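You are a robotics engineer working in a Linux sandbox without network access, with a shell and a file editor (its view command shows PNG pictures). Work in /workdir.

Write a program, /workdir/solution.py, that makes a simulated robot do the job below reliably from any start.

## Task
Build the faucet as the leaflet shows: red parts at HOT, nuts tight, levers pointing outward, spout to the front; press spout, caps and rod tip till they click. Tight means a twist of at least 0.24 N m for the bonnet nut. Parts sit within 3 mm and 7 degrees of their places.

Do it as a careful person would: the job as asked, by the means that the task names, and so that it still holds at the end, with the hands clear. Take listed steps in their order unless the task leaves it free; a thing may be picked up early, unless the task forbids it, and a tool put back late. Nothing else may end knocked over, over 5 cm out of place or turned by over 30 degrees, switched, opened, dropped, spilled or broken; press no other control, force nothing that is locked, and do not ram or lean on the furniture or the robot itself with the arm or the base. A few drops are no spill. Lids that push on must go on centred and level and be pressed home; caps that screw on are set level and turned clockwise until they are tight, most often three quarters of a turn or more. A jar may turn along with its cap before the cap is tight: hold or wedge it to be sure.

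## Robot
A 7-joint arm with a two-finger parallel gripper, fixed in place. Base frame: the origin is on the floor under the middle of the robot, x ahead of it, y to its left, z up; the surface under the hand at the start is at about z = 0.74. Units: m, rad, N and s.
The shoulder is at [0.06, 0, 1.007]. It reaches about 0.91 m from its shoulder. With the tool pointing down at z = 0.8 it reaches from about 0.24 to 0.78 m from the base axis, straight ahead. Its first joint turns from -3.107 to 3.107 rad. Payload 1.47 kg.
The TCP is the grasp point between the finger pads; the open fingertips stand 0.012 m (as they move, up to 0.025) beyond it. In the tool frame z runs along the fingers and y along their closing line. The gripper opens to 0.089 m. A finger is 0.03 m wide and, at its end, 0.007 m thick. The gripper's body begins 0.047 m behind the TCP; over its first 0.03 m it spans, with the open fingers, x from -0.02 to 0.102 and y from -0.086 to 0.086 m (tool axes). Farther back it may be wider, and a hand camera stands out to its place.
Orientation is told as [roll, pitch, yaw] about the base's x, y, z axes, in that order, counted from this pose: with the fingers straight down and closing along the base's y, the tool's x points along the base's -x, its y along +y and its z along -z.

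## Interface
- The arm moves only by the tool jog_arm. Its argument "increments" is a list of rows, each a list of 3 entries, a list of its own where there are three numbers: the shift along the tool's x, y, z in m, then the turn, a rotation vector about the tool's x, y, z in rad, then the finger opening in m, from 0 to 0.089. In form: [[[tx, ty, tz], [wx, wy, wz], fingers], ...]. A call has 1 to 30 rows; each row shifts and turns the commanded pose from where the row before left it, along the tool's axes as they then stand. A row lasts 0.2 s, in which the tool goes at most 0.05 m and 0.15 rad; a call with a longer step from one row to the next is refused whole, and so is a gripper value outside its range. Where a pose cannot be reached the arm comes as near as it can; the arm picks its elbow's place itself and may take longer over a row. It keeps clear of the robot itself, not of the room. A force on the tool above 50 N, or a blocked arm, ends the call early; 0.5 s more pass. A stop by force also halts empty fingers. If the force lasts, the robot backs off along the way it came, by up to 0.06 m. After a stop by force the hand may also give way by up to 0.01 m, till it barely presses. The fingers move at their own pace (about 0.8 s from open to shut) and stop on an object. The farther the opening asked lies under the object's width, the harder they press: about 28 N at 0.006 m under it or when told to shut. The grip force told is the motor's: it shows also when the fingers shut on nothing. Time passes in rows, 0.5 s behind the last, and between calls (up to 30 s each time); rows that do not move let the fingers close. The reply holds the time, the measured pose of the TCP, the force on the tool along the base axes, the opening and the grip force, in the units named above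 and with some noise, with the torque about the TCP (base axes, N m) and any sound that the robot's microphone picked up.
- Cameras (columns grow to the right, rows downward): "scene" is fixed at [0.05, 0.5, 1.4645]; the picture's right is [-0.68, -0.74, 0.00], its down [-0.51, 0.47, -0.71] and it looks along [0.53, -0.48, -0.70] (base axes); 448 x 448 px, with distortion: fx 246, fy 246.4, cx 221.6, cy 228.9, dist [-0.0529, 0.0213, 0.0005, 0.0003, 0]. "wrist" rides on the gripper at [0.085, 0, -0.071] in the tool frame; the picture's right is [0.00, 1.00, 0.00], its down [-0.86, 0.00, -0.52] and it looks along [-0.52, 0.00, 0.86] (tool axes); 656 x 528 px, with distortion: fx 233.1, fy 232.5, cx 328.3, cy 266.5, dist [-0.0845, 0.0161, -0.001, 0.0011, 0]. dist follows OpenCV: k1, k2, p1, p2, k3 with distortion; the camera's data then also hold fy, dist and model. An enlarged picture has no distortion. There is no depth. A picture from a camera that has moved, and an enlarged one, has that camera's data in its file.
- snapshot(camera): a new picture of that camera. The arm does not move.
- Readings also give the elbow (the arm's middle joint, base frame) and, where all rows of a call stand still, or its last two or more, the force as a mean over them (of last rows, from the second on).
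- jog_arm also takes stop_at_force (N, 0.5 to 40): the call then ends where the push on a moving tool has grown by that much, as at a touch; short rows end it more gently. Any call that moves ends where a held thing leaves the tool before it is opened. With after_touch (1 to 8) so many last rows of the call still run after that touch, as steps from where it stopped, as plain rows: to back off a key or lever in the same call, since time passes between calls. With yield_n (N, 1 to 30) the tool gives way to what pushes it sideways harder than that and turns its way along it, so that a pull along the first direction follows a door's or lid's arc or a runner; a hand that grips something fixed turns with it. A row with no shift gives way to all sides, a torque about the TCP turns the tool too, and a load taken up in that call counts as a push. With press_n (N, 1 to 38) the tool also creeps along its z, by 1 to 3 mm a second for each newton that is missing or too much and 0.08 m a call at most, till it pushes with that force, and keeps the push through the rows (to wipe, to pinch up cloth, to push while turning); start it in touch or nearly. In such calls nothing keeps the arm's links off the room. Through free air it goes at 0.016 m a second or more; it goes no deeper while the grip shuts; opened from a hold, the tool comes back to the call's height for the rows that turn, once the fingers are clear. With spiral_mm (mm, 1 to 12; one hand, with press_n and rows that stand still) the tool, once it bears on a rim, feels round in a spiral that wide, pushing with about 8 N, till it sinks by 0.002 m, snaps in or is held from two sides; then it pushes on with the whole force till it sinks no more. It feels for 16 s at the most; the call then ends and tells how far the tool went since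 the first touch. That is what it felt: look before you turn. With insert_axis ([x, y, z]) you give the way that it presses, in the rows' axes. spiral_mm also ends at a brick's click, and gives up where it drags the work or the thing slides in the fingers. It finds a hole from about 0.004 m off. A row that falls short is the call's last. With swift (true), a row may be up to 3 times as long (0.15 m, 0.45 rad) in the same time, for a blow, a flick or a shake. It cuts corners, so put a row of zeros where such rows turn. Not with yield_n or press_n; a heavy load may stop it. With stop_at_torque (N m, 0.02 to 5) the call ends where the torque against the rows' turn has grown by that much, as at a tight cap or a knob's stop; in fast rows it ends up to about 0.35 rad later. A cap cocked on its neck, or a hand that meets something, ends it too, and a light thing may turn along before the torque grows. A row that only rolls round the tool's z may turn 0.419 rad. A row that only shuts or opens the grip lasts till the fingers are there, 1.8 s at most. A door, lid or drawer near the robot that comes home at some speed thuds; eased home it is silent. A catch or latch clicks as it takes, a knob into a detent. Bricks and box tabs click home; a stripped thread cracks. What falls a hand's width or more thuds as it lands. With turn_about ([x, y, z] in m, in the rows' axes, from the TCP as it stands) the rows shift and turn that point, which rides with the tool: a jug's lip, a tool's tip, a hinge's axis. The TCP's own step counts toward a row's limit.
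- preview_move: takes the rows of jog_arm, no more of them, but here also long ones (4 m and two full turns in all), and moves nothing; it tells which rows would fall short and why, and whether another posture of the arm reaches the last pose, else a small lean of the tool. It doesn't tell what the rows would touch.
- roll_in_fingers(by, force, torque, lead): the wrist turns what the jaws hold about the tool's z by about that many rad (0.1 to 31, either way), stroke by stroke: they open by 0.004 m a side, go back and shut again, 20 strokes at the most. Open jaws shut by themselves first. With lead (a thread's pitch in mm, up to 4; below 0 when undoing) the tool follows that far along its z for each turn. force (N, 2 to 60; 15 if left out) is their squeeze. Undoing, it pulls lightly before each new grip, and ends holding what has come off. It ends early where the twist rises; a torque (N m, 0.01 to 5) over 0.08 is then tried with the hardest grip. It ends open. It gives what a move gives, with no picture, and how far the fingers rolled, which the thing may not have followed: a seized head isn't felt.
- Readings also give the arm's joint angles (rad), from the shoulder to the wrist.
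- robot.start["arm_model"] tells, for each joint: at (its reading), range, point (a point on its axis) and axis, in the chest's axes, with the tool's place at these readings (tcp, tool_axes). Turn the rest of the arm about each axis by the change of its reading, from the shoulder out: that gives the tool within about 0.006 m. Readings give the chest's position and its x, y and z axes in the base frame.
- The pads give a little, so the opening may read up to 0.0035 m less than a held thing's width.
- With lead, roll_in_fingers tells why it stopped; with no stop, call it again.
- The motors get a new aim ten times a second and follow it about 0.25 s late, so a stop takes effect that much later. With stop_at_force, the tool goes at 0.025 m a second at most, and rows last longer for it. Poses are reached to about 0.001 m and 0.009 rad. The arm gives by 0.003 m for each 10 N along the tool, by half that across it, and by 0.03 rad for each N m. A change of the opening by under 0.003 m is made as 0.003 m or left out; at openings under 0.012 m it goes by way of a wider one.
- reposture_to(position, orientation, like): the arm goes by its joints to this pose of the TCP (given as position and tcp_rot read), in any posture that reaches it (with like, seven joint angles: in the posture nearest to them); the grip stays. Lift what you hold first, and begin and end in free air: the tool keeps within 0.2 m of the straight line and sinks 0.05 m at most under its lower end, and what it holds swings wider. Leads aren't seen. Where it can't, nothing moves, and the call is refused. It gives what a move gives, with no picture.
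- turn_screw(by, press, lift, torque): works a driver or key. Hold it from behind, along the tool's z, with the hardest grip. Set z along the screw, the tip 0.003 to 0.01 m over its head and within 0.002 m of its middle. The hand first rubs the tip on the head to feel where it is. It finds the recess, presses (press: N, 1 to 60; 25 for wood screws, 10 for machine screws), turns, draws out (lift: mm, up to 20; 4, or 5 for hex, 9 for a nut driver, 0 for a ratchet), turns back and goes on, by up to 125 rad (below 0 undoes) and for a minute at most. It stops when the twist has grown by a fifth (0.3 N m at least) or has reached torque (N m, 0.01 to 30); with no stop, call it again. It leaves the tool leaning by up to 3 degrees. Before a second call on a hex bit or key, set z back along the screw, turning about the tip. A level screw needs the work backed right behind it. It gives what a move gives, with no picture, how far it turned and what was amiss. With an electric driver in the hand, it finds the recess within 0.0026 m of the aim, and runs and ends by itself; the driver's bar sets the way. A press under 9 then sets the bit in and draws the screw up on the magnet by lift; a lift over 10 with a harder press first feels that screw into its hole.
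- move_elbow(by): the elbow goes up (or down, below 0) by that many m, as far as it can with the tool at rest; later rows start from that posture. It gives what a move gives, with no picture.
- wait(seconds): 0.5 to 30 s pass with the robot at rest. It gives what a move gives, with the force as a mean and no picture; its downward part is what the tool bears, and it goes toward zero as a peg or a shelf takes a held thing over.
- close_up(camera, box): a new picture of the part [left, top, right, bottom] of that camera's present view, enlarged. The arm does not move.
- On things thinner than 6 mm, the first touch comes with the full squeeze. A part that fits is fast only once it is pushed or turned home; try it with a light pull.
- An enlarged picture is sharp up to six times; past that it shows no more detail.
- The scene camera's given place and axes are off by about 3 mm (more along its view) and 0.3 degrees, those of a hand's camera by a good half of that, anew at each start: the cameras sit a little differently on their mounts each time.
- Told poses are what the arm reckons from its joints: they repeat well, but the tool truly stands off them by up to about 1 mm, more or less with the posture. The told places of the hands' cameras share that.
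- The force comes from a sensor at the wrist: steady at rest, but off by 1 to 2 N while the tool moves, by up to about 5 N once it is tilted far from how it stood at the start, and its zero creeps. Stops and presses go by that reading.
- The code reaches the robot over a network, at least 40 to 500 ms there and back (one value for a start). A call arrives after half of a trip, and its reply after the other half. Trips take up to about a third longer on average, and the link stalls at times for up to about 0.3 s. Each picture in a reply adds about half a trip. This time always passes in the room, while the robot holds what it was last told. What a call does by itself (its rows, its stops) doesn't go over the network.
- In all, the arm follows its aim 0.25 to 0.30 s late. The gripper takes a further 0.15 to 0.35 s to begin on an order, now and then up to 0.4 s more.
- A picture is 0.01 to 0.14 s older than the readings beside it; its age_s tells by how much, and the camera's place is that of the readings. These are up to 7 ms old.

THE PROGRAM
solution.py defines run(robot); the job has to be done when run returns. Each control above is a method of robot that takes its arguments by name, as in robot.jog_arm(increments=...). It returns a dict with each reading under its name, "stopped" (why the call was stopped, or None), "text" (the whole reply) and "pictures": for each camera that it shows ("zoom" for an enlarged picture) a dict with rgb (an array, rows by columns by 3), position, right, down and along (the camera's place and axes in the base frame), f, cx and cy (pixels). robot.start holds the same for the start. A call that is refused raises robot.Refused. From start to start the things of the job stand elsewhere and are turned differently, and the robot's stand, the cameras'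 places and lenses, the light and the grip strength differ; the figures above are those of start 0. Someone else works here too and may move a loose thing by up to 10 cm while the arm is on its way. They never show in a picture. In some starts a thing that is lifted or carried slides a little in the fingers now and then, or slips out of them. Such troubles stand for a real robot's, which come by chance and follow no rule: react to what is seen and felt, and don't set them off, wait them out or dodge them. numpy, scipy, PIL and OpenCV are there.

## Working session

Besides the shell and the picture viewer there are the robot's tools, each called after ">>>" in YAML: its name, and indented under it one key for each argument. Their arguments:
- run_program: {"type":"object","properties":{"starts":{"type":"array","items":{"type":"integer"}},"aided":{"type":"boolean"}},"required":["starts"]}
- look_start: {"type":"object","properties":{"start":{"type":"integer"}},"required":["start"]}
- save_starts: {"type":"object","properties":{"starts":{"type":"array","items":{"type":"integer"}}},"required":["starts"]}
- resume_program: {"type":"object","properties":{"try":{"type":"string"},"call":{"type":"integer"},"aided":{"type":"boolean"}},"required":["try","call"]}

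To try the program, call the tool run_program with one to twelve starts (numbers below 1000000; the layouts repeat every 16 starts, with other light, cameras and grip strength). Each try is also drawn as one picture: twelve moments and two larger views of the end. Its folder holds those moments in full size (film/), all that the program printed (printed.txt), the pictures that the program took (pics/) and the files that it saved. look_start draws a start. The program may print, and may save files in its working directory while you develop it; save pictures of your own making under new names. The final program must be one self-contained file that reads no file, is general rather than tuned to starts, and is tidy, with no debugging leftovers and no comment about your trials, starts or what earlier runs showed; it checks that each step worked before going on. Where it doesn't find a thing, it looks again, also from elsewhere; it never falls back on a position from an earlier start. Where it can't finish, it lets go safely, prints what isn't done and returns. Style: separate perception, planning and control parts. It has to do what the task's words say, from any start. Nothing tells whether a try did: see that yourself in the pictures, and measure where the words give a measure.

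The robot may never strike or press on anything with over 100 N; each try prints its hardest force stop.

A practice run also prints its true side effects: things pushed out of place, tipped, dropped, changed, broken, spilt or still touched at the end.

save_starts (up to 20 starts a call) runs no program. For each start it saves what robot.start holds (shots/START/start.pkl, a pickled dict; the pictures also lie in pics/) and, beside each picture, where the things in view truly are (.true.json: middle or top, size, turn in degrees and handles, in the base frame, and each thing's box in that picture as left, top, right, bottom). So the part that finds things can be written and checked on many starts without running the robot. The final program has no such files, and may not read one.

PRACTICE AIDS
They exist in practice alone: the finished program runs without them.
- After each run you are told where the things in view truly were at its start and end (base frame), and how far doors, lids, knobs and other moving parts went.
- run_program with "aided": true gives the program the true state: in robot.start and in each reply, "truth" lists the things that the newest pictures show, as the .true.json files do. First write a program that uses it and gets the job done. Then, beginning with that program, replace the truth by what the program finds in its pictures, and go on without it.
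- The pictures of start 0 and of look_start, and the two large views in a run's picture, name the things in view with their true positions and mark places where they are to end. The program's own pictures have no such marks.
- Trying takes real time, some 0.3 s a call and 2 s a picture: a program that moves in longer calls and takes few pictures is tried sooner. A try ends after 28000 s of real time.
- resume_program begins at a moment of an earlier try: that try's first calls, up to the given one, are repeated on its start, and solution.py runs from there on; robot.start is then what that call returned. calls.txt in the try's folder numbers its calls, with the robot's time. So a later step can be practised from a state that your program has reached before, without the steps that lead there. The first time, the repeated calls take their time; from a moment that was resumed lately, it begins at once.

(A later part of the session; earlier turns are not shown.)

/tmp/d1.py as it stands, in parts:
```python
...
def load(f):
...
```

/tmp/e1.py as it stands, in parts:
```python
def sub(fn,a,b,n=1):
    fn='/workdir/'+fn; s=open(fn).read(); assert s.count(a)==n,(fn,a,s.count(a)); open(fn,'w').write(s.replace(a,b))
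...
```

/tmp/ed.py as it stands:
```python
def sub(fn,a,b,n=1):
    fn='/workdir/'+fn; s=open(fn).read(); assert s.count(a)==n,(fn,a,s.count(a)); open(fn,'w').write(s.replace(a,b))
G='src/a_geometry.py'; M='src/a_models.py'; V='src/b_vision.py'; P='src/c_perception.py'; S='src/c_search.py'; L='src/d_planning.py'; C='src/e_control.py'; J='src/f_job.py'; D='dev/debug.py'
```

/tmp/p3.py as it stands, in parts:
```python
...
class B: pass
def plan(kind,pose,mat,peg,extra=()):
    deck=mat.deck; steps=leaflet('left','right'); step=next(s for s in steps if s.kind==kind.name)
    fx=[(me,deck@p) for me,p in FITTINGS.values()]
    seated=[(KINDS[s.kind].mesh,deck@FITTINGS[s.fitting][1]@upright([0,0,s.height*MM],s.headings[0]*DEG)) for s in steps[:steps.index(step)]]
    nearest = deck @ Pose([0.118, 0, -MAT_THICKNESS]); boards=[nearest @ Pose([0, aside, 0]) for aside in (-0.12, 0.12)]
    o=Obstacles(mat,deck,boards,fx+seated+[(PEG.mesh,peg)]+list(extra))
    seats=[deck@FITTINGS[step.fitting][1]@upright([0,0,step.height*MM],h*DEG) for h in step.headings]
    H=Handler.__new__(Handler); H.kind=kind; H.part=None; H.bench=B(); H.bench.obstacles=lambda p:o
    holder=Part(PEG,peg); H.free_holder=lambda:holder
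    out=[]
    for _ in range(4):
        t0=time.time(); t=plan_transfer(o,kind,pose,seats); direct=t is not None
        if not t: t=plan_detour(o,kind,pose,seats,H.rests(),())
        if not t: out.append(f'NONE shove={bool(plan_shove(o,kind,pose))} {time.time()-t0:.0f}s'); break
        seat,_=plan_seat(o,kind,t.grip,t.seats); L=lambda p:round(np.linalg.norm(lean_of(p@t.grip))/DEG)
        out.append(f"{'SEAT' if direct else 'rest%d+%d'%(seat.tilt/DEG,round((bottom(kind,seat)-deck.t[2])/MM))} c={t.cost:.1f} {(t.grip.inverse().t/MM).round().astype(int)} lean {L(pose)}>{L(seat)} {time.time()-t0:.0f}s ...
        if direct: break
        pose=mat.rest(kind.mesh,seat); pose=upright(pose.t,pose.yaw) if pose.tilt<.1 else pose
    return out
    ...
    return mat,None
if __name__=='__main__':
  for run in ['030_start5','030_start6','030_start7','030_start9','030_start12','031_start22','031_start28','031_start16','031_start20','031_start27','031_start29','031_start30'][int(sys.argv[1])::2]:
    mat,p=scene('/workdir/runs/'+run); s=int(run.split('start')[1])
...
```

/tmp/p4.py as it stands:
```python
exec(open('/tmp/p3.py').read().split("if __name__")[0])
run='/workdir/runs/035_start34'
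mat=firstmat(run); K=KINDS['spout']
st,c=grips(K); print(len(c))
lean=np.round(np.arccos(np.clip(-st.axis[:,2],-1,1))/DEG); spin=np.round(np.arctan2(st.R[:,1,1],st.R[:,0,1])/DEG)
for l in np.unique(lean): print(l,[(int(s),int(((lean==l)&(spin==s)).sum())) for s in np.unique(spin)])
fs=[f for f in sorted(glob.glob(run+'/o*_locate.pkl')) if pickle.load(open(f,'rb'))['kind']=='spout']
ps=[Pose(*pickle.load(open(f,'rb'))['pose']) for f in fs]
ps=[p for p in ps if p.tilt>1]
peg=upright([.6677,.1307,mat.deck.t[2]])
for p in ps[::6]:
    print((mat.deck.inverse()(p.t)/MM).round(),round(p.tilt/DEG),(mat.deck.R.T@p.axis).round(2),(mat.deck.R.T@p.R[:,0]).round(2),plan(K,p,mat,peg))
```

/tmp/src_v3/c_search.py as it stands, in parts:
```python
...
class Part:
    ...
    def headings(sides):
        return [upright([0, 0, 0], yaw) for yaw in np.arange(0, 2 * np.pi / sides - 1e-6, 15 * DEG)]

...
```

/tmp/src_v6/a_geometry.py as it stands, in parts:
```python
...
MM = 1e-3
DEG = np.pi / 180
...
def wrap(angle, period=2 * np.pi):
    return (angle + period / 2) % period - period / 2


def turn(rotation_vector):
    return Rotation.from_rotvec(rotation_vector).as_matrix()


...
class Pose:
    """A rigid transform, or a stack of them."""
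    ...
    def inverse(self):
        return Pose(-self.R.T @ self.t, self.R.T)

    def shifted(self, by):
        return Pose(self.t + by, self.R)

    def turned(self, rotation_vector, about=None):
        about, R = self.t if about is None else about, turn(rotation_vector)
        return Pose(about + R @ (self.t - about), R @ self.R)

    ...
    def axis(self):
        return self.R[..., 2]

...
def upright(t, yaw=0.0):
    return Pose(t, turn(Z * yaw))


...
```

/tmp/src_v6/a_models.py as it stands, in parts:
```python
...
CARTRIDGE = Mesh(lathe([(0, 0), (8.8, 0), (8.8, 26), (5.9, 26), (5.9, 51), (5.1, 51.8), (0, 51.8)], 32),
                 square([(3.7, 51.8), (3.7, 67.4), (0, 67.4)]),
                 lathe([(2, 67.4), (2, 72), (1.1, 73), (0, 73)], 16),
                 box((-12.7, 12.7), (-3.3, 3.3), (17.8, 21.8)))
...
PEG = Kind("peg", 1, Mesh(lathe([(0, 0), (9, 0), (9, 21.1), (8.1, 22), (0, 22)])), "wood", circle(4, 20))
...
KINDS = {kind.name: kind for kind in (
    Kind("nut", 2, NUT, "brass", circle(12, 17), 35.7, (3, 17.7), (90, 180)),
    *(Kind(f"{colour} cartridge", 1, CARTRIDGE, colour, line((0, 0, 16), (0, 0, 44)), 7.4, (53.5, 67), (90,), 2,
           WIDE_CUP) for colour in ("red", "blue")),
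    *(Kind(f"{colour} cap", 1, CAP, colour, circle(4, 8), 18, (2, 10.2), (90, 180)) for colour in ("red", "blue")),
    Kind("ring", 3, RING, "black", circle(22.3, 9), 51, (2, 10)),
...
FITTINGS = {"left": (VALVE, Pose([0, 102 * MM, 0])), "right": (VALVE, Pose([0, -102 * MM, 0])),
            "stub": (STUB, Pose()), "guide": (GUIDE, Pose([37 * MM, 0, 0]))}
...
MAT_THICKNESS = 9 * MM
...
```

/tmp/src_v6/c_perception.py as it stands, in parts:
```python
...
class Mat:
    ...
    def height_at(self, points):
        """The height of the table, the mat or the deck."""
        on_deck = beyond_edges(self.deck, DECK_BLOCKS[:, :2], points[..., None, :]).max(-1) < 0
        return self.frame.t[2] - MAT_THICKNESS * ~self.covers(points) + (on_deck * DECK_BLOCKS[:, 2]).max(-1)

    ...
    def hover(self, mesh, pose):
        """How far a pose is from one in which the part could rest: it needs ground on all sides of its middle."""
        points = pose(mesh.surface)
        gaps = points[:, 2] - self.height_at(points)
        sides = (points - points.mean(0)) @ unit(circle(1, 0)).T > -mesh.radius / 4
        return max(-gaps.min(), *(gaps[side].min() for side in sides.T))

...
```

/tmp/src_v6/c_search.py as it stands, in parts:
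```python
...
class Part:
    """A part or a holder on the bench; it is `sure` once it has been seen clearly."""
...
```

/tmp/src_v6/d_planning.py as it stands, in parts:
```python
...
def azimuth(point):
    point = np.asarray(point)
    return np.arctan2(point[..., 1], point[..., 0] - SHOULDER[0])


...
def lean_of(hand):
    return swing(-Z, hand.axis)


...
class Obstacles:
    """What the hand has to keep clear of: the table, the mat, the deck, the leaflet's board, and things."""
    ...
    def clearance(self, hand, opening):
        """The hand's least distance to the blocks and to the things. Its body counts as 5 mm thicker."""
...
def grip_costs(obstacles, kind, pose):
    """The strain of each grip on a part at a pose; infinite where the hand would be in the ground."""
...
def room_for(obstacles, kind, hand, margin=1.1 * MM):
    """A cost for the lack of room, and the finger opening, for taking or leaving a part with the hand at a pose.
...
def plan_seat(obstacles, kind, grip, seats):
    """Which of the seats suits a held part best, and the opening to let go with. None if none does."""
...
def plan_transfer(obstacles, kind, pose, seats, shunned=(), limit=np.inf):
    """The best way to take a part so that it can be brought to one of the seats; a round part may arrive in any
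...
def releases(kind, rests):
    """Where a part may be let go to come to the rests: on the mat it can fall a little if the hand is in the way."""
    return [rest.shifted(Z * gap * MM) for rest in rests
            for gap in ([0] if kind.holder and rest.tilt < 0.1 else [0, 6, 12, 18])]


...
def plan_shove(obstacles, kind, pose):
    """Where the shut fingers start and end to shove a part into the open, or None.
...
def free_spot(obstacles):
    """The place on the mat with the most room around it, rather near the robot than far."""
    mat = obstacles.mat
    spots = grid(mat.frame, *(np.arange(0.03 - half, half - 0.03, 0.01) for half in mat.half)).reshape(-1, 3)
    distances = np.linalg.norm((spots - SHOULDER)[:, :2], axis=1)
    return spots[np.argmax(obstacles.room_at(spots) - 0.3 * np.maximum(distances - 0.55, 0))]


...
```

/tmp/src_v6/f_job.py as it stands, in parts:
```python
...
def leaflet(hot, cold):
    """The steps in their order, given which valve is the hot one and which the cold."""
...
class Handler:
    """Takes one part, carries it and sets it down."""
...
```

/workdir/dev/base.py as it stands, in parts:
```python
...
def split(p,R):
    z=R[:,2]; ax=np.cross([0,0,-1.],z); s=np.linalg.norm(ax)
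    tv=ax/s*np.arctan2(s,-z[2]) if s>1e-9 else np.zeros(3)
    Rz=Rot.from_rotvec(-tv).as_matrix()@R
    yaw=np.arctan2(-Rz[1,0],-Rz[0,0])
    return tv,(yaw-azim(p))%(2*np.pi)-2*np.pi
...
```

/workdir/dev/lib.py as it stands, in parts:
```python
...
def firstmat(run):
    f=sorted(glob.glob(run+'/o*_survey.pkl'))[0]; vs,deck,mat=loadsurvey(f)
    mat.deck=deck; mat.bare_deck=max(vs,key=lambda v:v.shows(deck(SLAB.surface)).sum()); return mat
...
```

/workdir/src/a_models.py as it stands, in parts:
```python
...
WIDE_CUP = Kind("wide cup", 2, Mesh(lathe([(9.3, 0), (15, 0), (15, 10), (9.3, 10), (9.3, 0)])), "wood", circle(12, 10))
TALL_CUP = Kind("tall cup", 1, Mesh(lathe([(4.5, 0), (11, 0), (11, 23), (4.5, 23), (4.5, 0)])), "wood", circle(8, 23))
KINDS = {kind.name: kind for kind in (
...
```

```bash
cd /workdir; cat > /tmp/p5.py <<'EOF'
exec(open('/tmp/p4.py').read().split("for p in ps[::6]")[0].replace('print','(lambda *a:0)'))
deck=mat.deck; fx=[(me,deck@p) for me,p in FITTINGS.values()]
steps=leaflet('left','right')
seated=[(KINDS[s.kind].mesh,deck@FITTINGS[s.fitting][1]@upright([0,0,s.height*MM],s.headings[0]*DEG)) for s in steps[:-1]]
nearest = deck @ Pose([0.118, 0, -MAT_THICKNESS]); boards=[nearest @ Pose([0, aside, 0]) for aside in (-0.12, 0.12)]
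o=Obstacles(mat,deck,boards,fx+seated+[(PEG.mesh,peg)])
for p in ps[::12]:
    c=grip_costs(o,K,p); print('pose',(mat.deck.inverse()(p.t)/MM).round(),'finite',np.isfinite(c).sum())
    for k in np.flatnonzero(np.isfinite(c)):
        h=p@st[k]; print('   ',lean[k],spin[k],(st[k].inverse().t/MM).round(),round(c[k],2),(np.array(o.clearance(h,(28.8+8)*MM))/MM).round(1),room_for(o,K,h))
EOF
python3 /tmp/p5.py
```

```text
pose [ -64. -313.   22.] finite 12
    56.0 -0.0 [33.  0. 46.] 0.75 [ 4.4 20. ] (0.0, 0.042800000000000005)
    56.0 -0.0 [33.  0. 43.] 0.75 [ 2.5 20. ] (0.0, 0.042800000000000005)
    68.0 -0.0 [37.  0. 38.] 0.36 [ 5.5 20. ] (0.0, 0.042800000000000005)
    90.0 -0.0 [46.  0. 23.] 0.12 [11.1 20. ] (0.0, 0.042800000000000005)
    90.0 -0.0 [46.  0. 22.] 0.12 [ 9.9 20. ] (0.0, 0.042800000000000005)
    90.0 -0.0 [46.  0. 20.] 0.12 [ 8. 20.] (0.0, 0.042800000000000005)
    90.0 -0.0 [46.  0. 18.] 0.12 [ 5.6 20. ] (0.0, 0.042800000000000005)
    90.0 -0.0 [46.  0. 14.] 0.12 [ 1.6 20. ] (0.0, 0.042800000000000005)
    101.0 -0.0 [45.  0. 13.] 0.1 [11. 20.] (0.0, 0.042800000000000005)
    101.0 -0.0 [45.  0. 11.] 0.1 [ 9.1 20. ] (0.0, 0.042800000000000005)
    101.0 -0.0 [45.  0.  9.] 0.1 [ 6.6 20. ] (0.0, 0.042800000000000005)
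    101.0 -0.0 [45.  0.  5.] 0.1 [ 2.6 20. ] (0.0, 0.042800000000000005)
pose [ -84. -219.   22.] finite 12
    56.0 -0.0 [33.  0. 46.] 0.67 [ 7.6 20. ] (0.0, 0.042800000000000005)
    56.0 -0.0 [33.  0. 43.] 0.67 [ 5.7 20. ] (0.0, 0.042800000000000005)
    68.0 -0.0 [37.  0. 38.] 0.31 [ 8.9 20. ] (0.0, 0.042800000000000005)
    90.0 -0.0 [46.  0. 23.] 0.13 [14.9 20. ] (0.0, 0.042800000000000005)
    90.0 -0.0 [46.  0. 22.] 0.13 [13.7 20. ] (0.0, 0.042800000000000005)
    90.0 -0.0 [46.  0. 20.] 0.13 [11.8 20. ] (0.0, 0.042800000000000005)
    90.0 -0.0 [46.  0. 18.] 0.13 [ 9.3 20. ] (0.0, 0.042800000000000005)
    90.0 -0.0 [46.  0. 14.] 0.13 [ 5.3 20. ] (0.0, 0.042800000000000005)
    101.0 -0.0 [45.  0. 13.] 0.14 [13.2 20. ] (0.0, 0.042800000000000005)
    101.0 -0.0 [45.  0. 11.] 0.14 [11.3 20. ] (0.0, 0.042800000000000005)
    101.0 -0.0 [45.  0.  9.] 0.14 [ 8.8 20. ] (0.0, 0.042800000000000005)
    101.0 -0.0 [45.  0.  5.] 0.14 [ 4.9 20. ] (0.0, 0.042800000000000005)
pose [ -88. -213.   22.] finite 12
    56.0 -0.0 [33.  0. 46.] 0.65 [ 7.8 20. ] (0.0, 0.042800000000000005)
    56.0 -0.0 [33.  0. 43.] 0.65 [ 5.8 20. ] (0.0, 0.042800000000000005)
    68.0 -0.0 [37.  0. 38.] 0.31 [ 9. 20.] (0.0, 0.042800000000000005)
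    90.0 -0.0 [46.  0. 23.] 0.12 [15.1 20. ] (0.0, 0.042800000000000005)
    90.0 -0.0 [46.  0. 22.] 0.12 [13.9 20. ] (0.0, 0.042800000000000005)
    90.0 -0.0 [46.  0. 20.] 0.12 [12. 20.] (0.0, 0.042800000000000005)
    90.0 -0.0 [46.  0. 18.] 0.12 [ 9.5 20. ] (0.0, 0.042800000000000005)
    90.0 -0.0 [46.  0. 14.] 0.12 [ 5.6 20. ] (0.0, 0.042800000000000005)
    101.0 -0.0 [45.  0. 13.] 0.14 [13.2 20. ] (0.0, 0.042800000000000005)
    101.0 -0.0 [45.  0. 11.] 0.14 [11.3 20. ] (0.0, 0.042800000000000005)
    101.0 -0.0 [45.  0.  9.] 0.14 [ 8.8 20. ] (0.0, 0.042800000000000005)
    101.0 -0.0 [45.  0.  5.] 0.14 [ 4.8 20. ] (0.0, 0.042800000000000005)
pose [ -86. -208.   22.] finite 12
    56.0 -0.0 [33.  0. 46.] 0.65 [ 7.8 20. ] (0.0, 0.042800000000000005)
    56.0 -0.0 [33.  0. 43.] 0.65 [ 5.9 20. ] (0.0, 0.042800000000000005)
    68.0 -0.0 [37.  0. 38.] 0.3 [ 9.1 20. ] (0.0, 0.042800000000000005)
    90.0 -0.0 [46.  0. 23.] 0.12 [15.1 20. ] (0.0, 0.042800000000000005)
    90.0 -0.0 [46.  0. 22.] 0.12 [14. 20.] (0.0, 0.042800000000000005)
    90.0 -0.0 [46.  0. 20.] 0.12 [12.1 20. ] (0.0, 0.042800000000000005)
    90.0 -0.0 [46.  0. 18.] 0.12 [ 9.6 20. ] (0.0, 0.042800000000000005)
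    90.0 -0.0 [46.  0. 14.] 0.12 [ 5.6 20. ] (0.0, 0.042800000000000005)
    101.0 -0.0 [45.  0. 13.] 0.14 [13.2 20. ] (0.0, 0.042800000000000005)
    101.0 -0.0 [45.  0. 11.] 0.14 [11.3 20. ] (0.0, 0.042800000000000005)
    101.0 -0.0 [45.  0.  9.] 0.14 [ 8.8 20. ] (0.0, 0.042800000000000005)
    101.0 -0.0 [45.  0.  5.] 0.14 [ 4.9 20. ] (0.0, 0.042800000000000005)
```

View /workdir/runs/035_start34/o118_locate_spout.jpg

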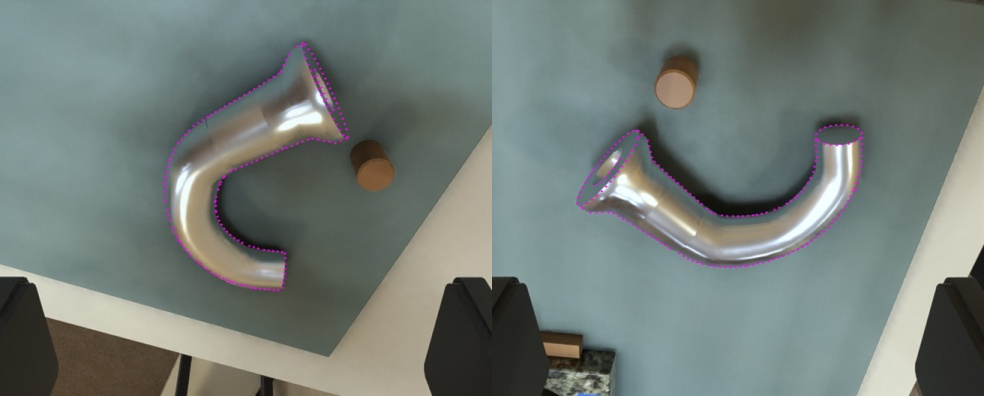

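```bash
cd /workdir; cat > /tmp/p6.py <<'EOF'
exec(open('/tmp/p5.py').read().split("for p in ps[::12]")[0])
H=Handler.__new__(Handler); H.kind=K; H.part=None; H.bench=B(); H.bench.obstacles=lambda p:o
holder=Part(PEG,peg); H.free_holder=lambda:holder
rests=H.rests(); seats=[deck@upright([0,0,.0315],np.pi)]
print((deck.inverse()(free_spot(o))/MM).round(), len(rests))
p=ps[12]
for _ in range(3):
    onward=[]
    for rest in rests:
        t=plan_transfer(o,K,rest,seats)
        if t: onward.append((t.cost,rest))
    print([(round(c,2),round(r.tilt/DEG),round(np.arctan2(r.R[1,0],r.R[0,0])/DEG)) for c,r in onward])
    if not onward: break
    m=min(c for c,_ in onward); good=[r for c,r in onward if c<m+.5]
    seats,rests=releases(K,good),[r for r in rests if r not in good]
    print(plan_transfer(o,K,p,seats))
EOF
python3 /tmp/p6.py
```

```text
[-94. 261.  -0.] 48
[(np.float64(0.45), 0, 75), (np.float64(0.18), 0, 90), (np.float64(0.15), 0, 105), (np.float64(0.13), 0, 120), (np.float64(0.1), 0, 135), (np.float64(0.07), 0, 150), (np.float64(0.05), 0, 165), (np.float64(0.02), 0, 180), (np.float64(0.01), 0, -165), (np.float64(0.03), 0, -150), (np.float64(0.06), 0, -135), (np.float64(0.08), 0, -120), (np.float64(0.11), 0, -105), (np.float64(0.14), 0, -90), (np.float64(0.16), 0, -75), (np.float64(0.27), 0, -60), (np.float64(0.56), 0, -45)]
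None
[(np.float64(4.39), 96, 60), (np.float64(5.33), 96, 90), (np.float64(4.27), 96, 120), (np.float64(4.22), 96, 150), (np.float64(4.29), 96, -150), (np.float64(4.34), 96, -120), (np.float64(4.45), 96, -90), (np.float64(4.23), 96, 0), (np.float64(4.28), 96, 30), (np.float64(4.16), 96, 60), (np.float64(4.1), 96, 90), (np.float64(4.04), 96, 120), (np.float64(3.99), 96, 150), (np.float64(4.01), 96, 180), (np.float64(4.06), 96, -150), (np.float64(4.33), 96, -90), (np.float64(4.28), 96, -60), (np.float64(0.13), 0, 0), (np.float64(0.11), 0, 15), (np.float64(0.14), 0, 30), (np.float64(0.17), 0, 45), (np.float64(0.19), 0, 60), (np.float64(0.21), 0, -45), (np.float64(0.18), 0, -30), (np.float64(0.16), 0, -15)]
None
[(np.float64(4.28), 96, 0), (np.float64(4.34), 96, 30), (np.float64(4.15), 96, 60), (np.float64(4.09), 96, 90), (np.float64(4.03), 96, 120), (np.float64(3.98), 96, 150), (np.float64(4.0), 96, 180), (np.float64(4.05), 96, -150), (np.float64(4.39), 96, -90), (np.float64(4.34), 96, -60)]
None
```

```bash
cd /workdir; python3 - <<'EOF'
import pickle,pprint
d=pickle.load(open('/workdir/shots/3/start.pkl','rb'))
pprint.pprint(d['arm_model'],width=200)
EOF
ls runs/035_start35/o*locate_tip* | head -4; ls runs/035_start35/o*hand*; grep -n "WILL\|unwound" runs/035_start35/log.txt | head -20
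```

```text
{'at': [1.28683, -0.60301, -0.66794, 2.22826, -0.36373, 1.41965, -2.37417],
 'axis': [[0.0, 0.0, 1.0], [-0.96, 0.2802, 0.0], [-0.1589, -0.5444, 0.8236], [-0.6108, 0.7096, 0.3513], [0.7111, 0.6867, -0.1509], [-0.6947, 0.7193, -0.0005], [0.0001, -0.0006, -1.0]],
 'point': [[0.06, 0.0, 0.0], [0.06, 0.0, 0.0], [0.0134, -0.1595, 0.2413], [0.0542, -0.136, 0.2647], [0.3247, 0.0869, 0.2846], [0.3247, 0.0869, 0.2846], [0.3794, 0.1397, 0.1876]],
 'range': [[-3.05433, 3.05433], [-2.02458, 2.05949], [-3.05433, 3.05433], [-0.05236, 3.15905], [-3.05433, 3.05433], [-1.65806, 3.10669], [-3.05433, 3.05433]],
 'slides': [False, False, False, False, False, False, False],
 'tcp': [0.3794, 0.1396, 0.0378],
 'tool_axes': [[-1.0, -0.0005, -0.0001], [-0.0005, 1.0, -0.0006], [0.0001, -0.0006, -1.0]]}
runs/035_start35/o111_locate_tip.jpg
runs/035_start35/o116_locate_tip.jpg
runs/035_start35/o117_locate_tip.jpg
runs/035_start35/o123_locate_tip.jpg
runs/035_start35/o011_in_hand_ring.jpg
runs/035_start35/o016_in_hand_ring.jpg
runs/035_start35/o021_in_hand_ring.jpg
runs/035_start35/o026_hand.pkl
runs/035_start35/o026_in_hand_cartridge.jpg
runs/035_start35/o031_in_hand_cartridge.jpg
runs/035_start35/o036_in_hand_nut.jpg
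runs/035_start35/o045_in_hand_nut.jpg
runs/035_start35/o059_in_hand_bell.jpg
runs/035_start35/o069_in_hand_bell.jpg
runs/035_start35/o082_in_hand_lever.jpg
runs/035_start35/o087_in_hand_lever.jpg
runs/035_start35/o092_in_hand_cap.jpg
runs/035_start35/o103_in_hand_cap.jpg
runs/035_start35/o108_in_hand_rod.jpg
runs/035_start35/o119_in_hand_tip.jpg
1:[5|6] WILL DROP 35 ['ring', 'bell', 'blue cap', 'tip']
232:[763|1983]     unwound [-0.01 -0.03  0.27  1.69  0.01  1.48 -0.  ]
265:[932|2487]     unwound [ 0.08 -0.02  0.11  1.68  0.    1.48 -0.  ]
277:[988|2619]     unwound [ 0.76 -0.03  0.5   1.69  0.01  1.48 -0.01]
286:[1025|2718]     unwound [ 1.04 -0.02  0.55  1.68  0.01  1.48 -0.01]
291:[1030|2728]     unwound [ 1.01 -0.03  0.58  1.69  0.01  1.48 -0.01]
312:[1133|2981]     unwound [ 0.56 -0.02  0.12  1.69  0.    1.48 -0.  ]
338:[1258|3305]     unwound [-0.3  -0.    1.56  1.66  0.    1.5  -0.  ]
348:[1297|3408]     unwound [ 1.04 -0.02  0.55  1.68  0.02  1.48 -0.01]
371:[1399|3656]     unwound [ 1.43 -0.02  0.17  1.69  0.    1.48  0.  ]
384:[1450|3808]     unwound [ 0.65 -0.03  0.07  1.69  0.    1.47  0.  ]
404:[1550|4038]     unwound [ 1.65 -0.02 -0.05  1.69 -0.    1.48  0.  ]
407:[1556|4052]     unwound [ 1.28 -0.02  0.31  1.68  0.    1.48 -0.  ]
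418:[1600|4150]     unwound [ 0.86 -0.02 -0.29  1.69 -0.    1.48  0.  ]
425:[1637|4236]     unwound [ 1.1  -0.02  0.17  1.69 -0.    1.48  0.  ]
437:[1685|4357]     unwound [ 1.61 -0.02 -0.01  1.69 -0.    1.48  0.  ]
```

```bash
cd /workdir; for d in runs/0[12]*_start* runs/03*_start*; do [ -f $d/log.txt ] || continue; awk -v d=${d#runs/} '/STEP/{s=$3" "$4} /grip [0-9]/{g=$1} /take /{t=$0} /left the fingers/{print d, s, g, $0}' $d/log.txt; done | sed 's/TROUBLE the part left the fingers//' | cut -c1-170; ls runs | wc -l
```

```text
025_start4 bell (right) [292|674] [294|678]  at [0.467 0.235 0.9  ] in ['move', 'follow', 'command', '_note2', 'note']
025_start5 rod (guide) [429|851] [431|856]  at [0.428 0.474 0.96 ] in ['move', 'follow', 'command', '_note2', 'note']
025_start6 tip (guide) [440|881] [442|884]  at [0.448 0.397 0.906] in ['move', 'follow', 'command', '_note2', 'note']
029_start11  [128|270] [129|271]  at [0.751 0.244 0.806] in ['move', 'follow', 'command', '_note2', 'note']
031_start20 nut (left) [165|304] [167|308]  at [0.246 0.552 0.892] in ['move', 'follow', 'command', '_note2', 'note']
031_start20 nut (left) [206|416] [208|419]  at [0.244 0.558 0.892] in ['move', 'follow', 'command', '_note2', 'note']
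031_start20 rod (guide) [513|1177] [515|1180]  at [0.131 0.579 0.959] in ['move', 'follow', 'command', '_note2', 'note']
031_start20 spout (stub) [620|1390] [641|1434]  at [0.498 0.119 0.933] in ['move', 'follow', 'command', '_note2', 'note']
031_start22 spout (stub) [521|1272] [530|1297]  at [0.528 0.15  0.837] in ['move', 'follow', 'command', '_note2', 'note']
031_start22 spout (stub) [569|1444] [578|1466]  at [0.5   0.176 0.862] in ['move', 'follow', 'command', '_note2', 'note']
031_start22 spout (stub) [620|1623] [622|1627]  at [0.517 0.186 0.905] in ['move', 'follow', 'command', '_note2', 'note']
031_start22 spout (stub) [657|1770] [668|1796]  at [0.501 0.176 0.861] in ['move', 'follow', 'command', '_note2', 'note']
034_start18 lever (right) [337|872] [339|877]  at [0.537 0.264 0.936] in ['move', 'follow', 'command', '_note2', 'note']
035_start35 lever (left) [459|1325] [461|1329]  at [0.314 0.435 0.929] in ['move', 'follow', 'command', '_note2', 'note']
035_start35 tip (guide) [752|1956] [760|1972]  at [0.58  0.139 0.929] in ['move', 'follow', 'command', '_note2', 'note']
96
```

```bash
cd /workdir; grep -n -A75 "STEP red cart" runs/035_start33/log.txt | cut -c1-170 | grep -v "spot \[\|wide cup" | head -66; echo; grep -n -A16 "test drop" runs/035_start42/log.txt | cut -c1-200 | head -30; ls runs/035_start42 | head -40 | tr '\n' ' '
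```

```text
45:[170|330] STEP red cartridge (left) real 1123s
46-[174|336]   locate red cartridge s=0.68 at [590.8 320.9 749.6] moved [ 0.2 -0.2  0.1] tilt 0.2 yaw 135 err [ 0.8 -0.9  1.1] tilt 0 yaw -45.0
47-[174|336]   plan cost 0.05 grip-lean 0 lean 0 roll 0.24 at [ 0.   0.  78.2] open 21 (4.6s)
48-[176|342]   take cartridge s=0.69 d(tool)=[ 0.2 -0.3  0. ] err [ 0.7 -0.6  1.1] tilt 0 yaw -45.0
49-[179|347]     grip 7.5 of 7.4 F [ 0.2 -0.   0.1] 28.3N
50-[183|355] TROUBLE test drop at [0.416 0.419 0.942] in ['run', 'place', 'insert', 'carry', '_go1']
51-[189|364]   on_post red cartridge s=0.27 off [-4.7 -8.6 -3.7] tilt 9 err [  38.1 -102.9   20.9] tilt 0 yaw -45.0
53-[205|422]   locate spout s=0.63 at [597.2 130.2 750.2] moved [-1.8 -2.1 -0.9] tilt 2.3 yaw -135 err [ 1.9  1.  -1.8] tilt 2 yaw -45.0
54-[209|429]   locate red cartridge s=0.49 at [418.  385.7 785.5] moved [-2.   7.4  1.7] tilt 101.4 yaw 22 err [ 0.6 -0.7  0.3] tilt 103 yaw 105.0
55-[213|449]   locate bell s=0.60 at [687.5 140.7 747.5] moved [ 0.7 -2.  -1.1] tilt 18.0 yaw -3 err [-0.5 -1.2  0.9] tilt 18 yaw -143.0
56-[217|458]   locate bell s=0.67 at [ 49.  492.3 749.7] moved [-1.4 -0.5 -1.4] tilt 0.1 yaw -4 err [1.  0.4 1.2] tilt 0 yaw 65.0
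57-[221|466]   locate red cartridge s=0.53 at [418.8 385.9 787.4] moved [0.1 0.2 0.8] tilt 103.1 yaw 11 err [ 0.7 -0.5  1.2] tilt 103 yaw 105.0
58-[221|466]   no plan (2.3s)
60-[225|491]   no plan (3.4s)
61-[225|491]   plan cost 4.29 grip-lean 101 lean 4 roll 1.14 at [68.1  0.  11.6] open 15 (2.9s)
62-[227|508]   take cartridge s=0.61 d(tool)=[ 0.3 -0.3  0. ] err [ 0.4 -0.3  1.2] tilt 103 yaw 105.0
63-[233|516]     grip 7.5 of 7.4 F [0.1 0.  0. ] 27.6N
64-[237|526]   in_hand cartridge s=0.55 d(tool)=[ 0.1 -0.2  1.1] r=[ 0.  -0.9 -0.3] err [-0.6 -0.4  0.6] tilt 90 yaw -65.0
65-[242|532]     touch [-0.1 -0.3 37.3] F [-0.1 -0.1  0.3]
66-[244|534]     SET DOWN tilt 90 lean 10
67-[248|541]   locate red cartridge s=0.44 at [566.6 240.7 765.8] moved [-2.4 -1.8  0.9] tilt 100.4 yaw -31 err [-0.  -1.3  0.2] tilt 102 yaw 28.0
68-[248|541]   no plan (0.0s)
70-[252|552]   no plan (0.0s)
71-[252|552]   no plan (0.0s)
72-[252|552]   no plan (0.0s)
73-[258|573]     SHOVED
74-[262|578]   locate red cartridge s=0.47 at [566.7 240.4 766.1] moved [-23.5   6.5  -0.9] tilt 101.3 yaw -30 err [ 0.  -1.3 -0. ] tilt 102 yaw 28.0
75-[262|578]   no plan (0.0s)
77-[266|590]   no plan (0.0s)
78-[266|590]   no plan (0.0s)
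79-[266|590]   no plan (0.0s)
80-[274|613]     SHOVED
81-[278|618]   locate red cartridge s=0.47 at [567.  240.5 766.6] moved [-22.7   6.5   0.3] tilt 101.3 yaw -31 err [ 0.3 -1.2  0.4] tilt 102 yaw 28.0
82-[278|618]   no plan (0.0s)
84-[282|630]   no plan (0.0s)
85-[282|630]   no plan (0.1s)
86-[282|630]   no plan (0.0s)
87-[289|653]     SHOVED
88-[293|658]   locate red cartridge s=0.46 at [566.7 240.4 766.4] moved [-23.3   5.9  -0.1] tilt 101.4 yaw -31 err [ 0.  -1.4  0.2] tilt 102 yaw 28.0
89-[293|658]   no plan (0.0s)
91-[297|670]   no plan (0.2s)
92-[297|670]   no plan (0.0s)
93-[297|670]   no plan (0.0s)
94-[304|694]     SHOVED
95-[308|699]   locate red cartridge s=0.51 at [566.9 240.3 766.4] moved [-23.2   6.3  -0.4] tilt 101.5 yaw -62 err [ 0.3 -1.3  0.1] tilt 102 yaw 28.0
96-[308|699]   no plan (0.0s)
98-[312|713]   plan cost 5.26 grip-lean 45 lean 57 roll 0.05 at [28.4  0.  63.6] open 21 (0.1s)
99-[314|720]   take cartridge s=0.53 d(tool)=[-0.1 -1.8 -0.2] err [-0.8  0.2  0.1] tilt 102 yaw 28.0
100-[320|726]     grip 7.5 of 7.4 F [ 0.3 -0.  -0.2] 27.9N
101-[324|737]   in_hand cartridge s=0.52 d(tool)=[-0.7 -0.1  1.4] r=[ 0.3 -1.5 -0.2] err [ 0.3 -0.3  0.4] tilt 1 yaw -60.0
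102-[326|738]   in_hand cartridge s=0.53 d(tool)=[ 0.1  0.  -0. ] r=[ 0.2 -1.2  0.1] err [-0.  -0.3  0.4] tilt 2 yaw -60.0
103-[327|738]   insert mesh s=0.60 d(tool)=[ 1.  -0.1 -0.9] 
104-[330|744]     touch [0.6 0.  2.5] F [ 0.4 -1.   0.4]
105-[332|746] TROUBLE the red cartridge does not come to lie well at [0.562 0.369 0.85 ] in ['run', '_fit2', 'run', 'place', 'take_for']
106-[338|754]   on_post red cartridge s=0.26 off [-1.   9.5  2. ] tilt 9 err [  36.8 -102.2   26.6] tilt 0 yaw -45.0
108-[354|812]   locate spout s=0.63 at [596.7 131.1 750.3] moved [-2.  -1.7 -0.7] tilt 2.3 yaw -135 err [ 1.5  1.8 -1.7] tilt 2 yaw -45.0
109-[358|819]   locate red cartridge s=0.68 at [590.  322.4 749.7] moved [0.1 0.3 0.1] tilt 0.2 yaw 120 err [-0.  -0.5  1.2] tilt 0 yaw -60.0
110-[362|827]   locate bell s=0.66 at [ 48.  491.9 749.6] moved [-4.6 -4.6 -4. ] tilt 0.1 yaw -1 err [-0.1 -0.1  1.1] tilt 0 yaw 65.0
111-[366|836]   locate bell s=0.71 at [686.9 141.8 747. ] moved [ 0.6 -2.2 -2.9] tilt 18.0 yaw -4 err [-1.1 -0.1  0.4] tilt 18 yaw -143.0
112-[370|843]   locate red cartridge s=0.66 at [589.9 322.6 749.5] moved [-0.1  0.2 -0.2] tilt 0.1 yaw 120 err [-0.1 -0.3  1. ] tilt 0 yaw -60.0
113-[370|843]   plan cost 0.29 grip-lean 0 lean 0 roll -1.59 at [ 0.   0.  78.2] open 21 (0.0s)
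114-[372|849]   take cartridge s=0.72 d(tool)=[ 0.4  0.3 -0. ] err [-0.1 -0.8  1. ] tilt 0 yaw -60.0
115-[378|856]     grip 7.5 of 7.4 F [-0.  -0.1 -0.1] 28.3N
116-[382|866]   in_hand cartridge s=0.58 d(tool)=[-0.1 -0.2 -0.8] r=[-0.2 -0.9 -0.7] err [-0.8  0.2  1.7] tilt 0 yaw 135.0
117-[383|866]   insert valve s=0.66 d(tool)=[ 0.7 -0.2 -0. ] 
118-[389|874]     touch [-0.4 -0.2  3.1] F [ 0.  -0.1  0.5]

12:[62|168] TROUBLE test drop at [0.355 0.352 0.893] in ['run', 'place', 'insert', 'carry', '_go1']
13-[68|179]   on_post ring s=0.28 off [-5.   0.4 -1.2] tilt 34 err [57.7  4.9  3.9] tilt 36 yaw 68.0
14-[80|202] spot [('nut', 1.12, [50, 275]), ('nut', 1.12, [50, -275]), ('red cartridge', 0.7, [50, -200]), ('blue cartridge', 0.74, [50, 200]), ('red cap', 1.07, [-92, 116]), ('blue cap', 1.0, [-224, 
15-[84|243]   locate spout s=0.63 at [668.  -10.5 750.1] moved [-1.2 -2.3 -0.4] tilt 2.2 yaw -135 err [ 2.7  2.4 -1.9] tilt 2 yaw -45.0
16-[88|253]   locate bell s=0.73 at [744.5 -60.  740.2] moved [ 1.  -1.   0.4] tilt 0.1 yaw -2 err [ 0.5 -1.   0.7] tilt 0 yaw 137.0
17-[92|264]   locate ring s=0.23 at [365.1 354.1 772.1] moved [0.9 1.6 3.8] tilt 17.1 yaw 1 err [11.   3.2  8.9] tilt 36 yaw 68.0
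18-[104|290] spot [('ring', 0.89, [-171, -114]), ('ring', 0.76, [-99, 323])] missing ['ring']
19-[116|318] spot [('ring', 0.89, [-171, -114]), ('ring', 0.76, [-99, 323])] missing ['ring']
20-[128|349] spot [('ring', 0.89, [-171, -114]), ('ring', 0.76, [-99, 323])] missing ['ring']
21-[140|375] spot [('ring', 0.89, [-171, -114]), ('ring', 0.76, [-99, 323]), ('ring', 0.44, [-41, 137])] missing []
22-[144|386]   locate ring s=0.21 at [365.3 358.  770.9] moved [5.2 3.5 1.9] tilt 12.8 yaw 1 err [11.5  5.3  7.8] tilt 36 yaw 68.0
23-[156|415] spot [('ring', 0.89, [-171, -114]), ('ring', 0.76, [-99, 323])] missing ['ring']
24-[159|425]     unwound [ 1.08 -0.02  0.11  1.68  0.    1.48  0.  ]
25-[163|434]   locate ring s=0.22 at [366.6 356.4 770.5] moved [-6.  5. -6.] tilt 6.9 yaw -6 err [13.2  3.9  7.4] tilt 36 yaw 68.0
26-[175|464] spot [('ring', 0.89, [-171, -114]), ('ring', 0.76, [-99, 323])] missing ['ring']
27-[179|474]   locate ring s=0.81 at [186.1 444.4 748.5] moved [ 0.  -0.5 -0.7] tilt 0.3 yaw 1 err [ 0.1 -0.6 -0.5] tilt 0 yaw -49.0
28-[179|474]   plan cost 0.45 grip-lean 0 lean 0 roll -0.23 at [ 0.  0. 26.] open 65 (0.2s)
calls.txt film film.png log.txt o001_survey.pkl o002_locate.pkl o002_locate_spout.jpg o003_locate.pkl o003_locate_bell.jpg o004_locate_ring.jpg o005_take_ring.jpg o006_on_post.jpg o007_survey.pkl o008_locate.pkl o008_locate_spout.jpg o009_locate.pkl o009_locate_bell.jpg o010_locate.pkl o010_locate_ring.jpg o011_survey.pkl o012_survey.pkl o013_survey.pkl o014_survey.pkl o015_locate.pkl o015_locate_ring.jpg o016_survey.pkl o017_locate.pkl o017_locate_ring.jpg o018_survey.pkl o019_locate_ring.jpg o020_take_ring.jpg o021_in_hand_ring.jpg o022_insert_valve.jpg o023_check_ring.jpg o024_survey.pkl o025_locate.pkl o025_locate_ring.jpg o026_locate.pkl o026_locate_ring.jpg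 o027_survey.pkl 
```

```bash
cd /workdir; cat /tmp/ed.py - > /tmp/e1.py <<'EOF'
sub(L,'''def plan_detour(obstacles, kind, pose, seats, rests, shunned):
    """The first transfer on a way to the seats that puts the part down at some of the rests, or None."""
    for _ in range(3):
        onward, limit = [], np.inf
        for rest in rests:
            transfer = plan_transfer(obstacles, kind, rest, seats, limit=limit)
            if transfer:
                onward, limit = [*onward, (transfer.cost, rest)], min(limit, transfer.cost + 0.5)
        good = [rest for cost, rest in onward if cost < limit]
        seats, rests = releases(kind, good), [rest for rest in rests if rest not in good]
        transfer = plan_transfer(obstacles, kind, pose, seats, shunned)
        if transfer:
            return transfer
    return None
''','''def handiest(obstacles, kind, rests, seats):
    """A cost, and those of the rests from which a transfer to the seats costs less."""
    onward, limit = [], np.inf
    for rest in rests:
        transfer = plan_transfer(obstacles, kind, rest, seats, limit=limit)
        if transfer:
            onward, limit = [*onward, (transfer.cost, rest)], min(limit, transfer.cost + 0.5)
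    return limit, [rest for cost, rest in onward if cost < limit]


def plan_detour(obstacles, kind, pose, seats, rests, shunned):
    """The first transfer on a way to the seats that puts the part down at some of the rests, or None.
    The search works back from the seats, one attitude of the part at a time."""
    goals = [seats]
    while goals:
        goal, groups = goals.pop(0), itertools.groupby(rests, lambda rest: rest.R[2].round(2).tolist())
        for _, good in sorted((handiest(obstacles, kind, alike, goal) for _, alike in groups), key=lambda o: o[0]):
            if good:
                goals.append(releases(kind, good))
                rests = [rest for rest in rests if rest not in good]
                transfer = plan_transfer(obstacles, kind, pose, goals[-1], shunned)
                if transfer:
                    return transfer
    return None
''')
sub(L,'''def releases(kind, rests):''','''def squared(kind, pose):
    """The pose to plan with: a lying cartridge rolls between the pads until they meet the flats of its stem."""
    spin = wrap(np.arctan2(*pose.R[2, :2]), np.pi / 2)
    return pose.turned(-pose.axis * spin) if kind.mesh is CARTRIDGE and pose.tilt > 1 else pose


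def releases(kind, rests):''')
sub(C,'width + 2.5 * MM:','width + 3.5 * MM:')
EOF
python3 /tmp/e1.py
cat > /tmp/mc.py <<'EOF'
exec(open('/tmp/p3.py').read().split("if __name__")[0])
import collections
name=sys.argv[1]; N=int(sys.argv[2]); K=KINDS[name]; rng=np.random.default_rng(int(sys.argv[3]) if len(sys.argv)>3 else 0)
runs=['035_start32','035_start33','035_start34','035_start35','035_start36','035_start42','035_start47','031_start30','031_start29']
mats=[firstmat('/workdir/runs/'+r) for r in runs]
steps=leaflet('left','right'); step=next(s for s in steps if s.kind==name)
def plan2(pose,mat,holder):
    deck=mat.deck; fx=[(me,deck@p) for me,p in FITTINGS.values()]
    seated=[(KINDS[s.kind].mesh,deck@FITTINGS[s.fitting][1]@upright([0,0,s.height*MM],s.headings[0]*DEG)) for s in steps[:steps.index(step)]]
    nearest = deck @ Pose([0.118, 0, -MAT_THICKNESS]); boards=[nearest @ Pose([0.03, 0, 0])]
    o=Obstacles(mat,deck,boards,fx+seated+([(holder.kind.mesh,holder.pose)] if holder else []))
    seats=[deck@FITTINGS[step.fitting][1]@upright([0,0,step.height*MM],h*DEG) for h in step.headings]
    H=Handler.__new__(Handler); H.kind=K; H.part=None; H.bench=B(); H.bench.obstacles=lambda p:o; H.free_holder=lambda:holder
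    out=[]
    for _ in range(7):
        pose=squared(K,pose)
        t=plan_transfer(o,K,pose,seats); direct=t is not None
        if not t: t=plan_detour(o,K,pose,seats,H.rests(),())
        if not t:
            s=plan_shove(o,K,pose)
            if not s: return out+['STUCK']
            out.append('shove'); pose=mat.rest(K.mesh,pose.shifted(.65*(s[1].t-s[0].t))); continue
        seat,_=plan_seat(o,K,t.grip,t.seats); Ln=lambda p:round(np.linalg.norm(lean_of(p@t.grip))/DEG)
        out.append(f"{'SEAT' if direct else 'rest%d'%(seat.tilt/DEG)}({Ln(pose)}>{Ln(seat)})")
        if direct: return out
        pose=upright(np.r_[seat.t[:2],deck.t[2]],seat.yaw) if seat.tilt<.1 else mat.rest(K.mesh,seat)
    return out+['LOOP']
for n in range(N):
    mat=mats[rng.integers(len(mats))]; deck=mat.deck
    holder=K.holder and Part(K.holder,deck@Pose({'peg':[-.08,-.34,0],'wide cup':[.05,.2,0],'tall cup':[-.045,.31,0]}[K.holder.name]))
    while True:
        tilt=rng.choice(K.falls or [0]); yaw=rng.uniform(0,2*np.pi); spin=rng.uniform(-.6,.6) if K.mesh is CARTRIDGE else 0
        tl=101 if K.mesh is CARTRIDGE else tilt
        p=Pose(R=turn(Z*yaw)@turn(X*tl*DEG)@turn(Z*spin)); c=np.array([rng.uniform(-.21,.08),rng.uniform(-.36,.36),0])
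        p=mat.rest(K.mesh,p.shifted(deck(c)-p(K.mesh.centre)))
        pts=p(K.mesh.surface)
        if mat.hover(K.mesh,p)<8*MM and (mat.height_at(pts)<=deck.t[2]+1e-6).all() and not (holder and np.linalg.norm((pts-holder.pose.t)[:,:2],axis=1).min()<.016): break
    t0=time.time(); out=plan2(p,mat,holder)
    print(name,(deck.inverse()([0,0,.749])[:2]/MM).round(),(c[:2]/MM).round(),tilt,round(wrap(np.arctan2(p.axis[1],p.axis[0])-azimuth(p.t))/DEG),' '.join(out),f'{time.time()-t0:.0f}s',flush=True)
EOF
python3 - <<'EOF'
exec(open('/workdir/dev/lib.py').read())
for s in (.3,-.5,1.2):
    p=Pose(R=turn(Z*.7)@turn(X*101*DEG)@turn(Z*s)); print(squared(KINDS['red cartridge'],p).R[2].round(3))
EOF
(timeout 500 python3 /tmp/mc.py spout 30 > /tmp/mc_spout.txt 2>&1 &  timeout 500 python3 /tmp/mc.py "red cartridge" 30 > /tmp/mc_cart.txt 2>&1; wait); cat /tmp/mc_spout.txt /tmp/mc_cart.txt
```

```text
[-0.     0.982 -0.191]
[-0.     0.982 -0.191]
[ 0.982 -0.    -0.191]
spout [-495.   90.] [-198. -348.] -96 -115 rest0(51>45) SEAT(0>0) 4s
spout [-595.  -10.] [  27. -358.] -96 51 rest96(6>6) rest0(28>67) SEAT(0>0) 4s
spout [-545.  -10.] [   2. -234.] 96 -110 rest0(28>67) SEAT(0>0) 2s
spout [-495.   90.] [-123.  -56.] 96 132 rest0(28>67) SEAT(0>0) 2s
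spout [-495.   90.] [-99. 358.] 96 99 rest0(40>56) SEAT(0>0) 2s
spout [-495.   90.] [-69. 280.] 96 -1 rest0(28>67) SEAT(0>0) 2s
spout [-545.  -10.] [-96. 281.] -96 179 rest0(51>45) SEAT(0>0) 2s
spout [-545.  140.] [-186.  240.] 96 75 rest0(28>67) SEAT(0>0) 2s
spout [-645.   40.] [  44. -318.] 96 -22 rest96(5>5) rest0(28>67) SEAT(0>0) 4s
spout [-495.   90.] [-79. 213.] -96 135 rest0(28>67) SEAT(0>0) 2s
spout [-645.   89.] [ -93. -217.] -96 97 rest0(28>67) SEAT(0>0) 2s
spout [-645.   40.] [-123.  124.] -96 -124 rest0(51>45) SEAT(0>0) 2s
spout [-545.  -10.] [-104. -284.] -96 113 rest0(28>67) SEAT(0>0) 2s
spout [-595.  -10.] [-82. 327.] -96 -25 rest96(6>6) rest0(28>67) SEAT(0>0) 4s
spout [-545.  140.] [-30. 356.] 96 -7 rest0(28>67) SEAT(0>0) 2s
spout [-545.  -10.] [  60. -277.] 96 143 rest96(5>5) rest0(28>67) SEAT(0>0) 4s
spout [-645.  140.] [  71. -349.] 96 -132 rest96(40>40) rest0(28>67) SEAT(0>0) 3s
spout [-645.  140.] [  68. -253.] 96 -119 rest0(28>67) SEAT(0>0) 1s
spout [-495.   90.] [ 23. 305.] -96 155 rest0(51>45) SEAT(0>0) 1s
spout [-546.   -9.] [-82. 310.] 96 72 rest0(40>56) SEAT(0>0) 2s
spout [-645.  140.] [-191.  246.] -96 -6 rest0(28>67) SEAT(0>0) 2s
spout [-545.  140.] [-85. 336.] 96 -41 rest0(28>67) SEAT(0>0) 2s
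spout [-595.  -10.] [-140.  279.] -96 106 rest0(51>45) SEAT(0>0) 2s
spout [-595.  -10.] [-126.   62.] 96 -113 rest0(28>67) SEAT(0>0) 2s
spout [-495.   90.] [-28. 331.] 96 170 rest96(5>5) rest0(28>67) SEAT(0>0) 3s
spout [-645.   89.] [-38. 251.] -96 -137 rest96(6>6) rest0(51>45) SEAT(0>0) 3s
spout [-645.   89.] [  54. -329.] -96 -139 rest0(51>45) SEAT(0>0) 2s
spout [-595.  -10.] [  31. -353.] -96 -139 rest0(51>45) SEAT(0>0) 2s
spout [-495.   90.] [  64. -269.] 96 -166 rest96(5>5) rest0(28>67) SEAT(0>0) 4s
spout [-545.  -10.] [ 40. 275.] 96 -20 rest96(5>5) rest0(28>67) SEAT(0>0) 4s
red cartridge [-495.   90.] [-205.  226.] 90 -27 rest89(0>11) SEAT(57>33) 4s
red cartridge [-545.  140.] [-209.  257.] 90 174 rest89(0>11) SEAT(57>33) 1s
red cartridge [-545.  -10.] [-202. -271.] 90 10 rest89(0>11) SEAT(66>24) 1s
red cartridge [-545.  -10.] [-171.  159.] 90 134 SEAT(68>33) 0s
red cartridge [-495.   90.] [ 48. 313.] 90 -3 rest89(0>11) SEAT(57>33) 1s
red cartridge [-545.  -10.] [-117.   68.] 90 -26 rest89(0>11) SEAT(66>24) 1s
red cartridge [-545.  -10.] [-144.   89.] 90 -17 rest89(0>11) SEAT(66>24) 1s
red cartridge [-645.   89.] [-113. -252.] 90 -150 rest0(68>33) SEAT(0>0) 1s
red cartridge [-495.   90.] [-195.  -69.] 90 -135 rest89(11>22) SEAT(57>33) 1s
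red cartridge [-545.  -10.] [-77. 186.] 90 -167 rest0(56>45) SEAT(0>0) 1s
red cartridge [-645.   89.] [-90. 169.] 90 45 rest89(0>11) SEAT(34>56) 1s
red cartridge [-545.  -10.] [-177.  165.] 90 93 rest0(56>45) SEAT(0>0) 1s
red cartridge [-546.   -9.] [ 40. 346.] 90 -138 rest0(56>45) SEAT(0>0) 1s
red cartridge [-546.   -9.] [ 72. 281.] 90 -135 rest89(0>11) SEAT(57>33) 1s
red cartridge [-645.   89.] [ 23. 305.] 90 16 rest89(0>11) SEAT(34>56) 1s
red cartridge [-495.   90.] [-82. 310.] 90 -29 rest89(0>11) SEAT(57>33) 1s
red cartridge [-645.  140.] [-202.  158.] 90 124 rest0(68>33) SEAT(0>0) 1s
red cartridge [-545.  -10.] [-61. 309.] 90 -124 rest0(56>45) SEAT(0>0) 1s
red cartridge [-645.   40.] [-110.  -50.] 90 174 rest0(68>33) SEAT(0>0) 1s
red cartridge [-545.  -10.] [-135. -186.] 90 -81 rest0(56>45) SEAT(0>0) 1s
red cartridge [-595.  -10.] [-126.   62.] 90 -73 rest89(0>11) SEAT(34>56) 1s
red cartridge [-495.   90.] [-28. 331.] 90 30 rest89(0>11) SEAT(57>33) 1s
red cartridge [-545.  140.] [  36. -255.] 90 100 rest89(0>11) SEAT(57>33) 1s
red cartridge [-645.   89.] [-198.  232.] 90 -14 rest89(0>11) SEAT(34>56) 1s
red cartridge [-495.   90.] [-104. -303.] 90 -105 SEAT(68>33) 0s
red cartridge [-645.   89.] [ -6. 320.] 90 79 rest89(0>11) SEAT(34>56) 1s
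red cartridge [-495.   90.] [-100.  -51.] 90 -121 rest0(56>45) SEAT(0>0) 1s
red cartridge [-595.  -10.] [-118. -228.] 90 12 rest89(0>11) SEAT(34>56) 1s
red cartridge [-645.   40.] [ 68. 307.] 90 135 rest0(56>45) SEAT(0>0) 1s
red cartridge [-495.   90.] [-138. -258.] 90 -134 SEAT(68>33) 0s
```

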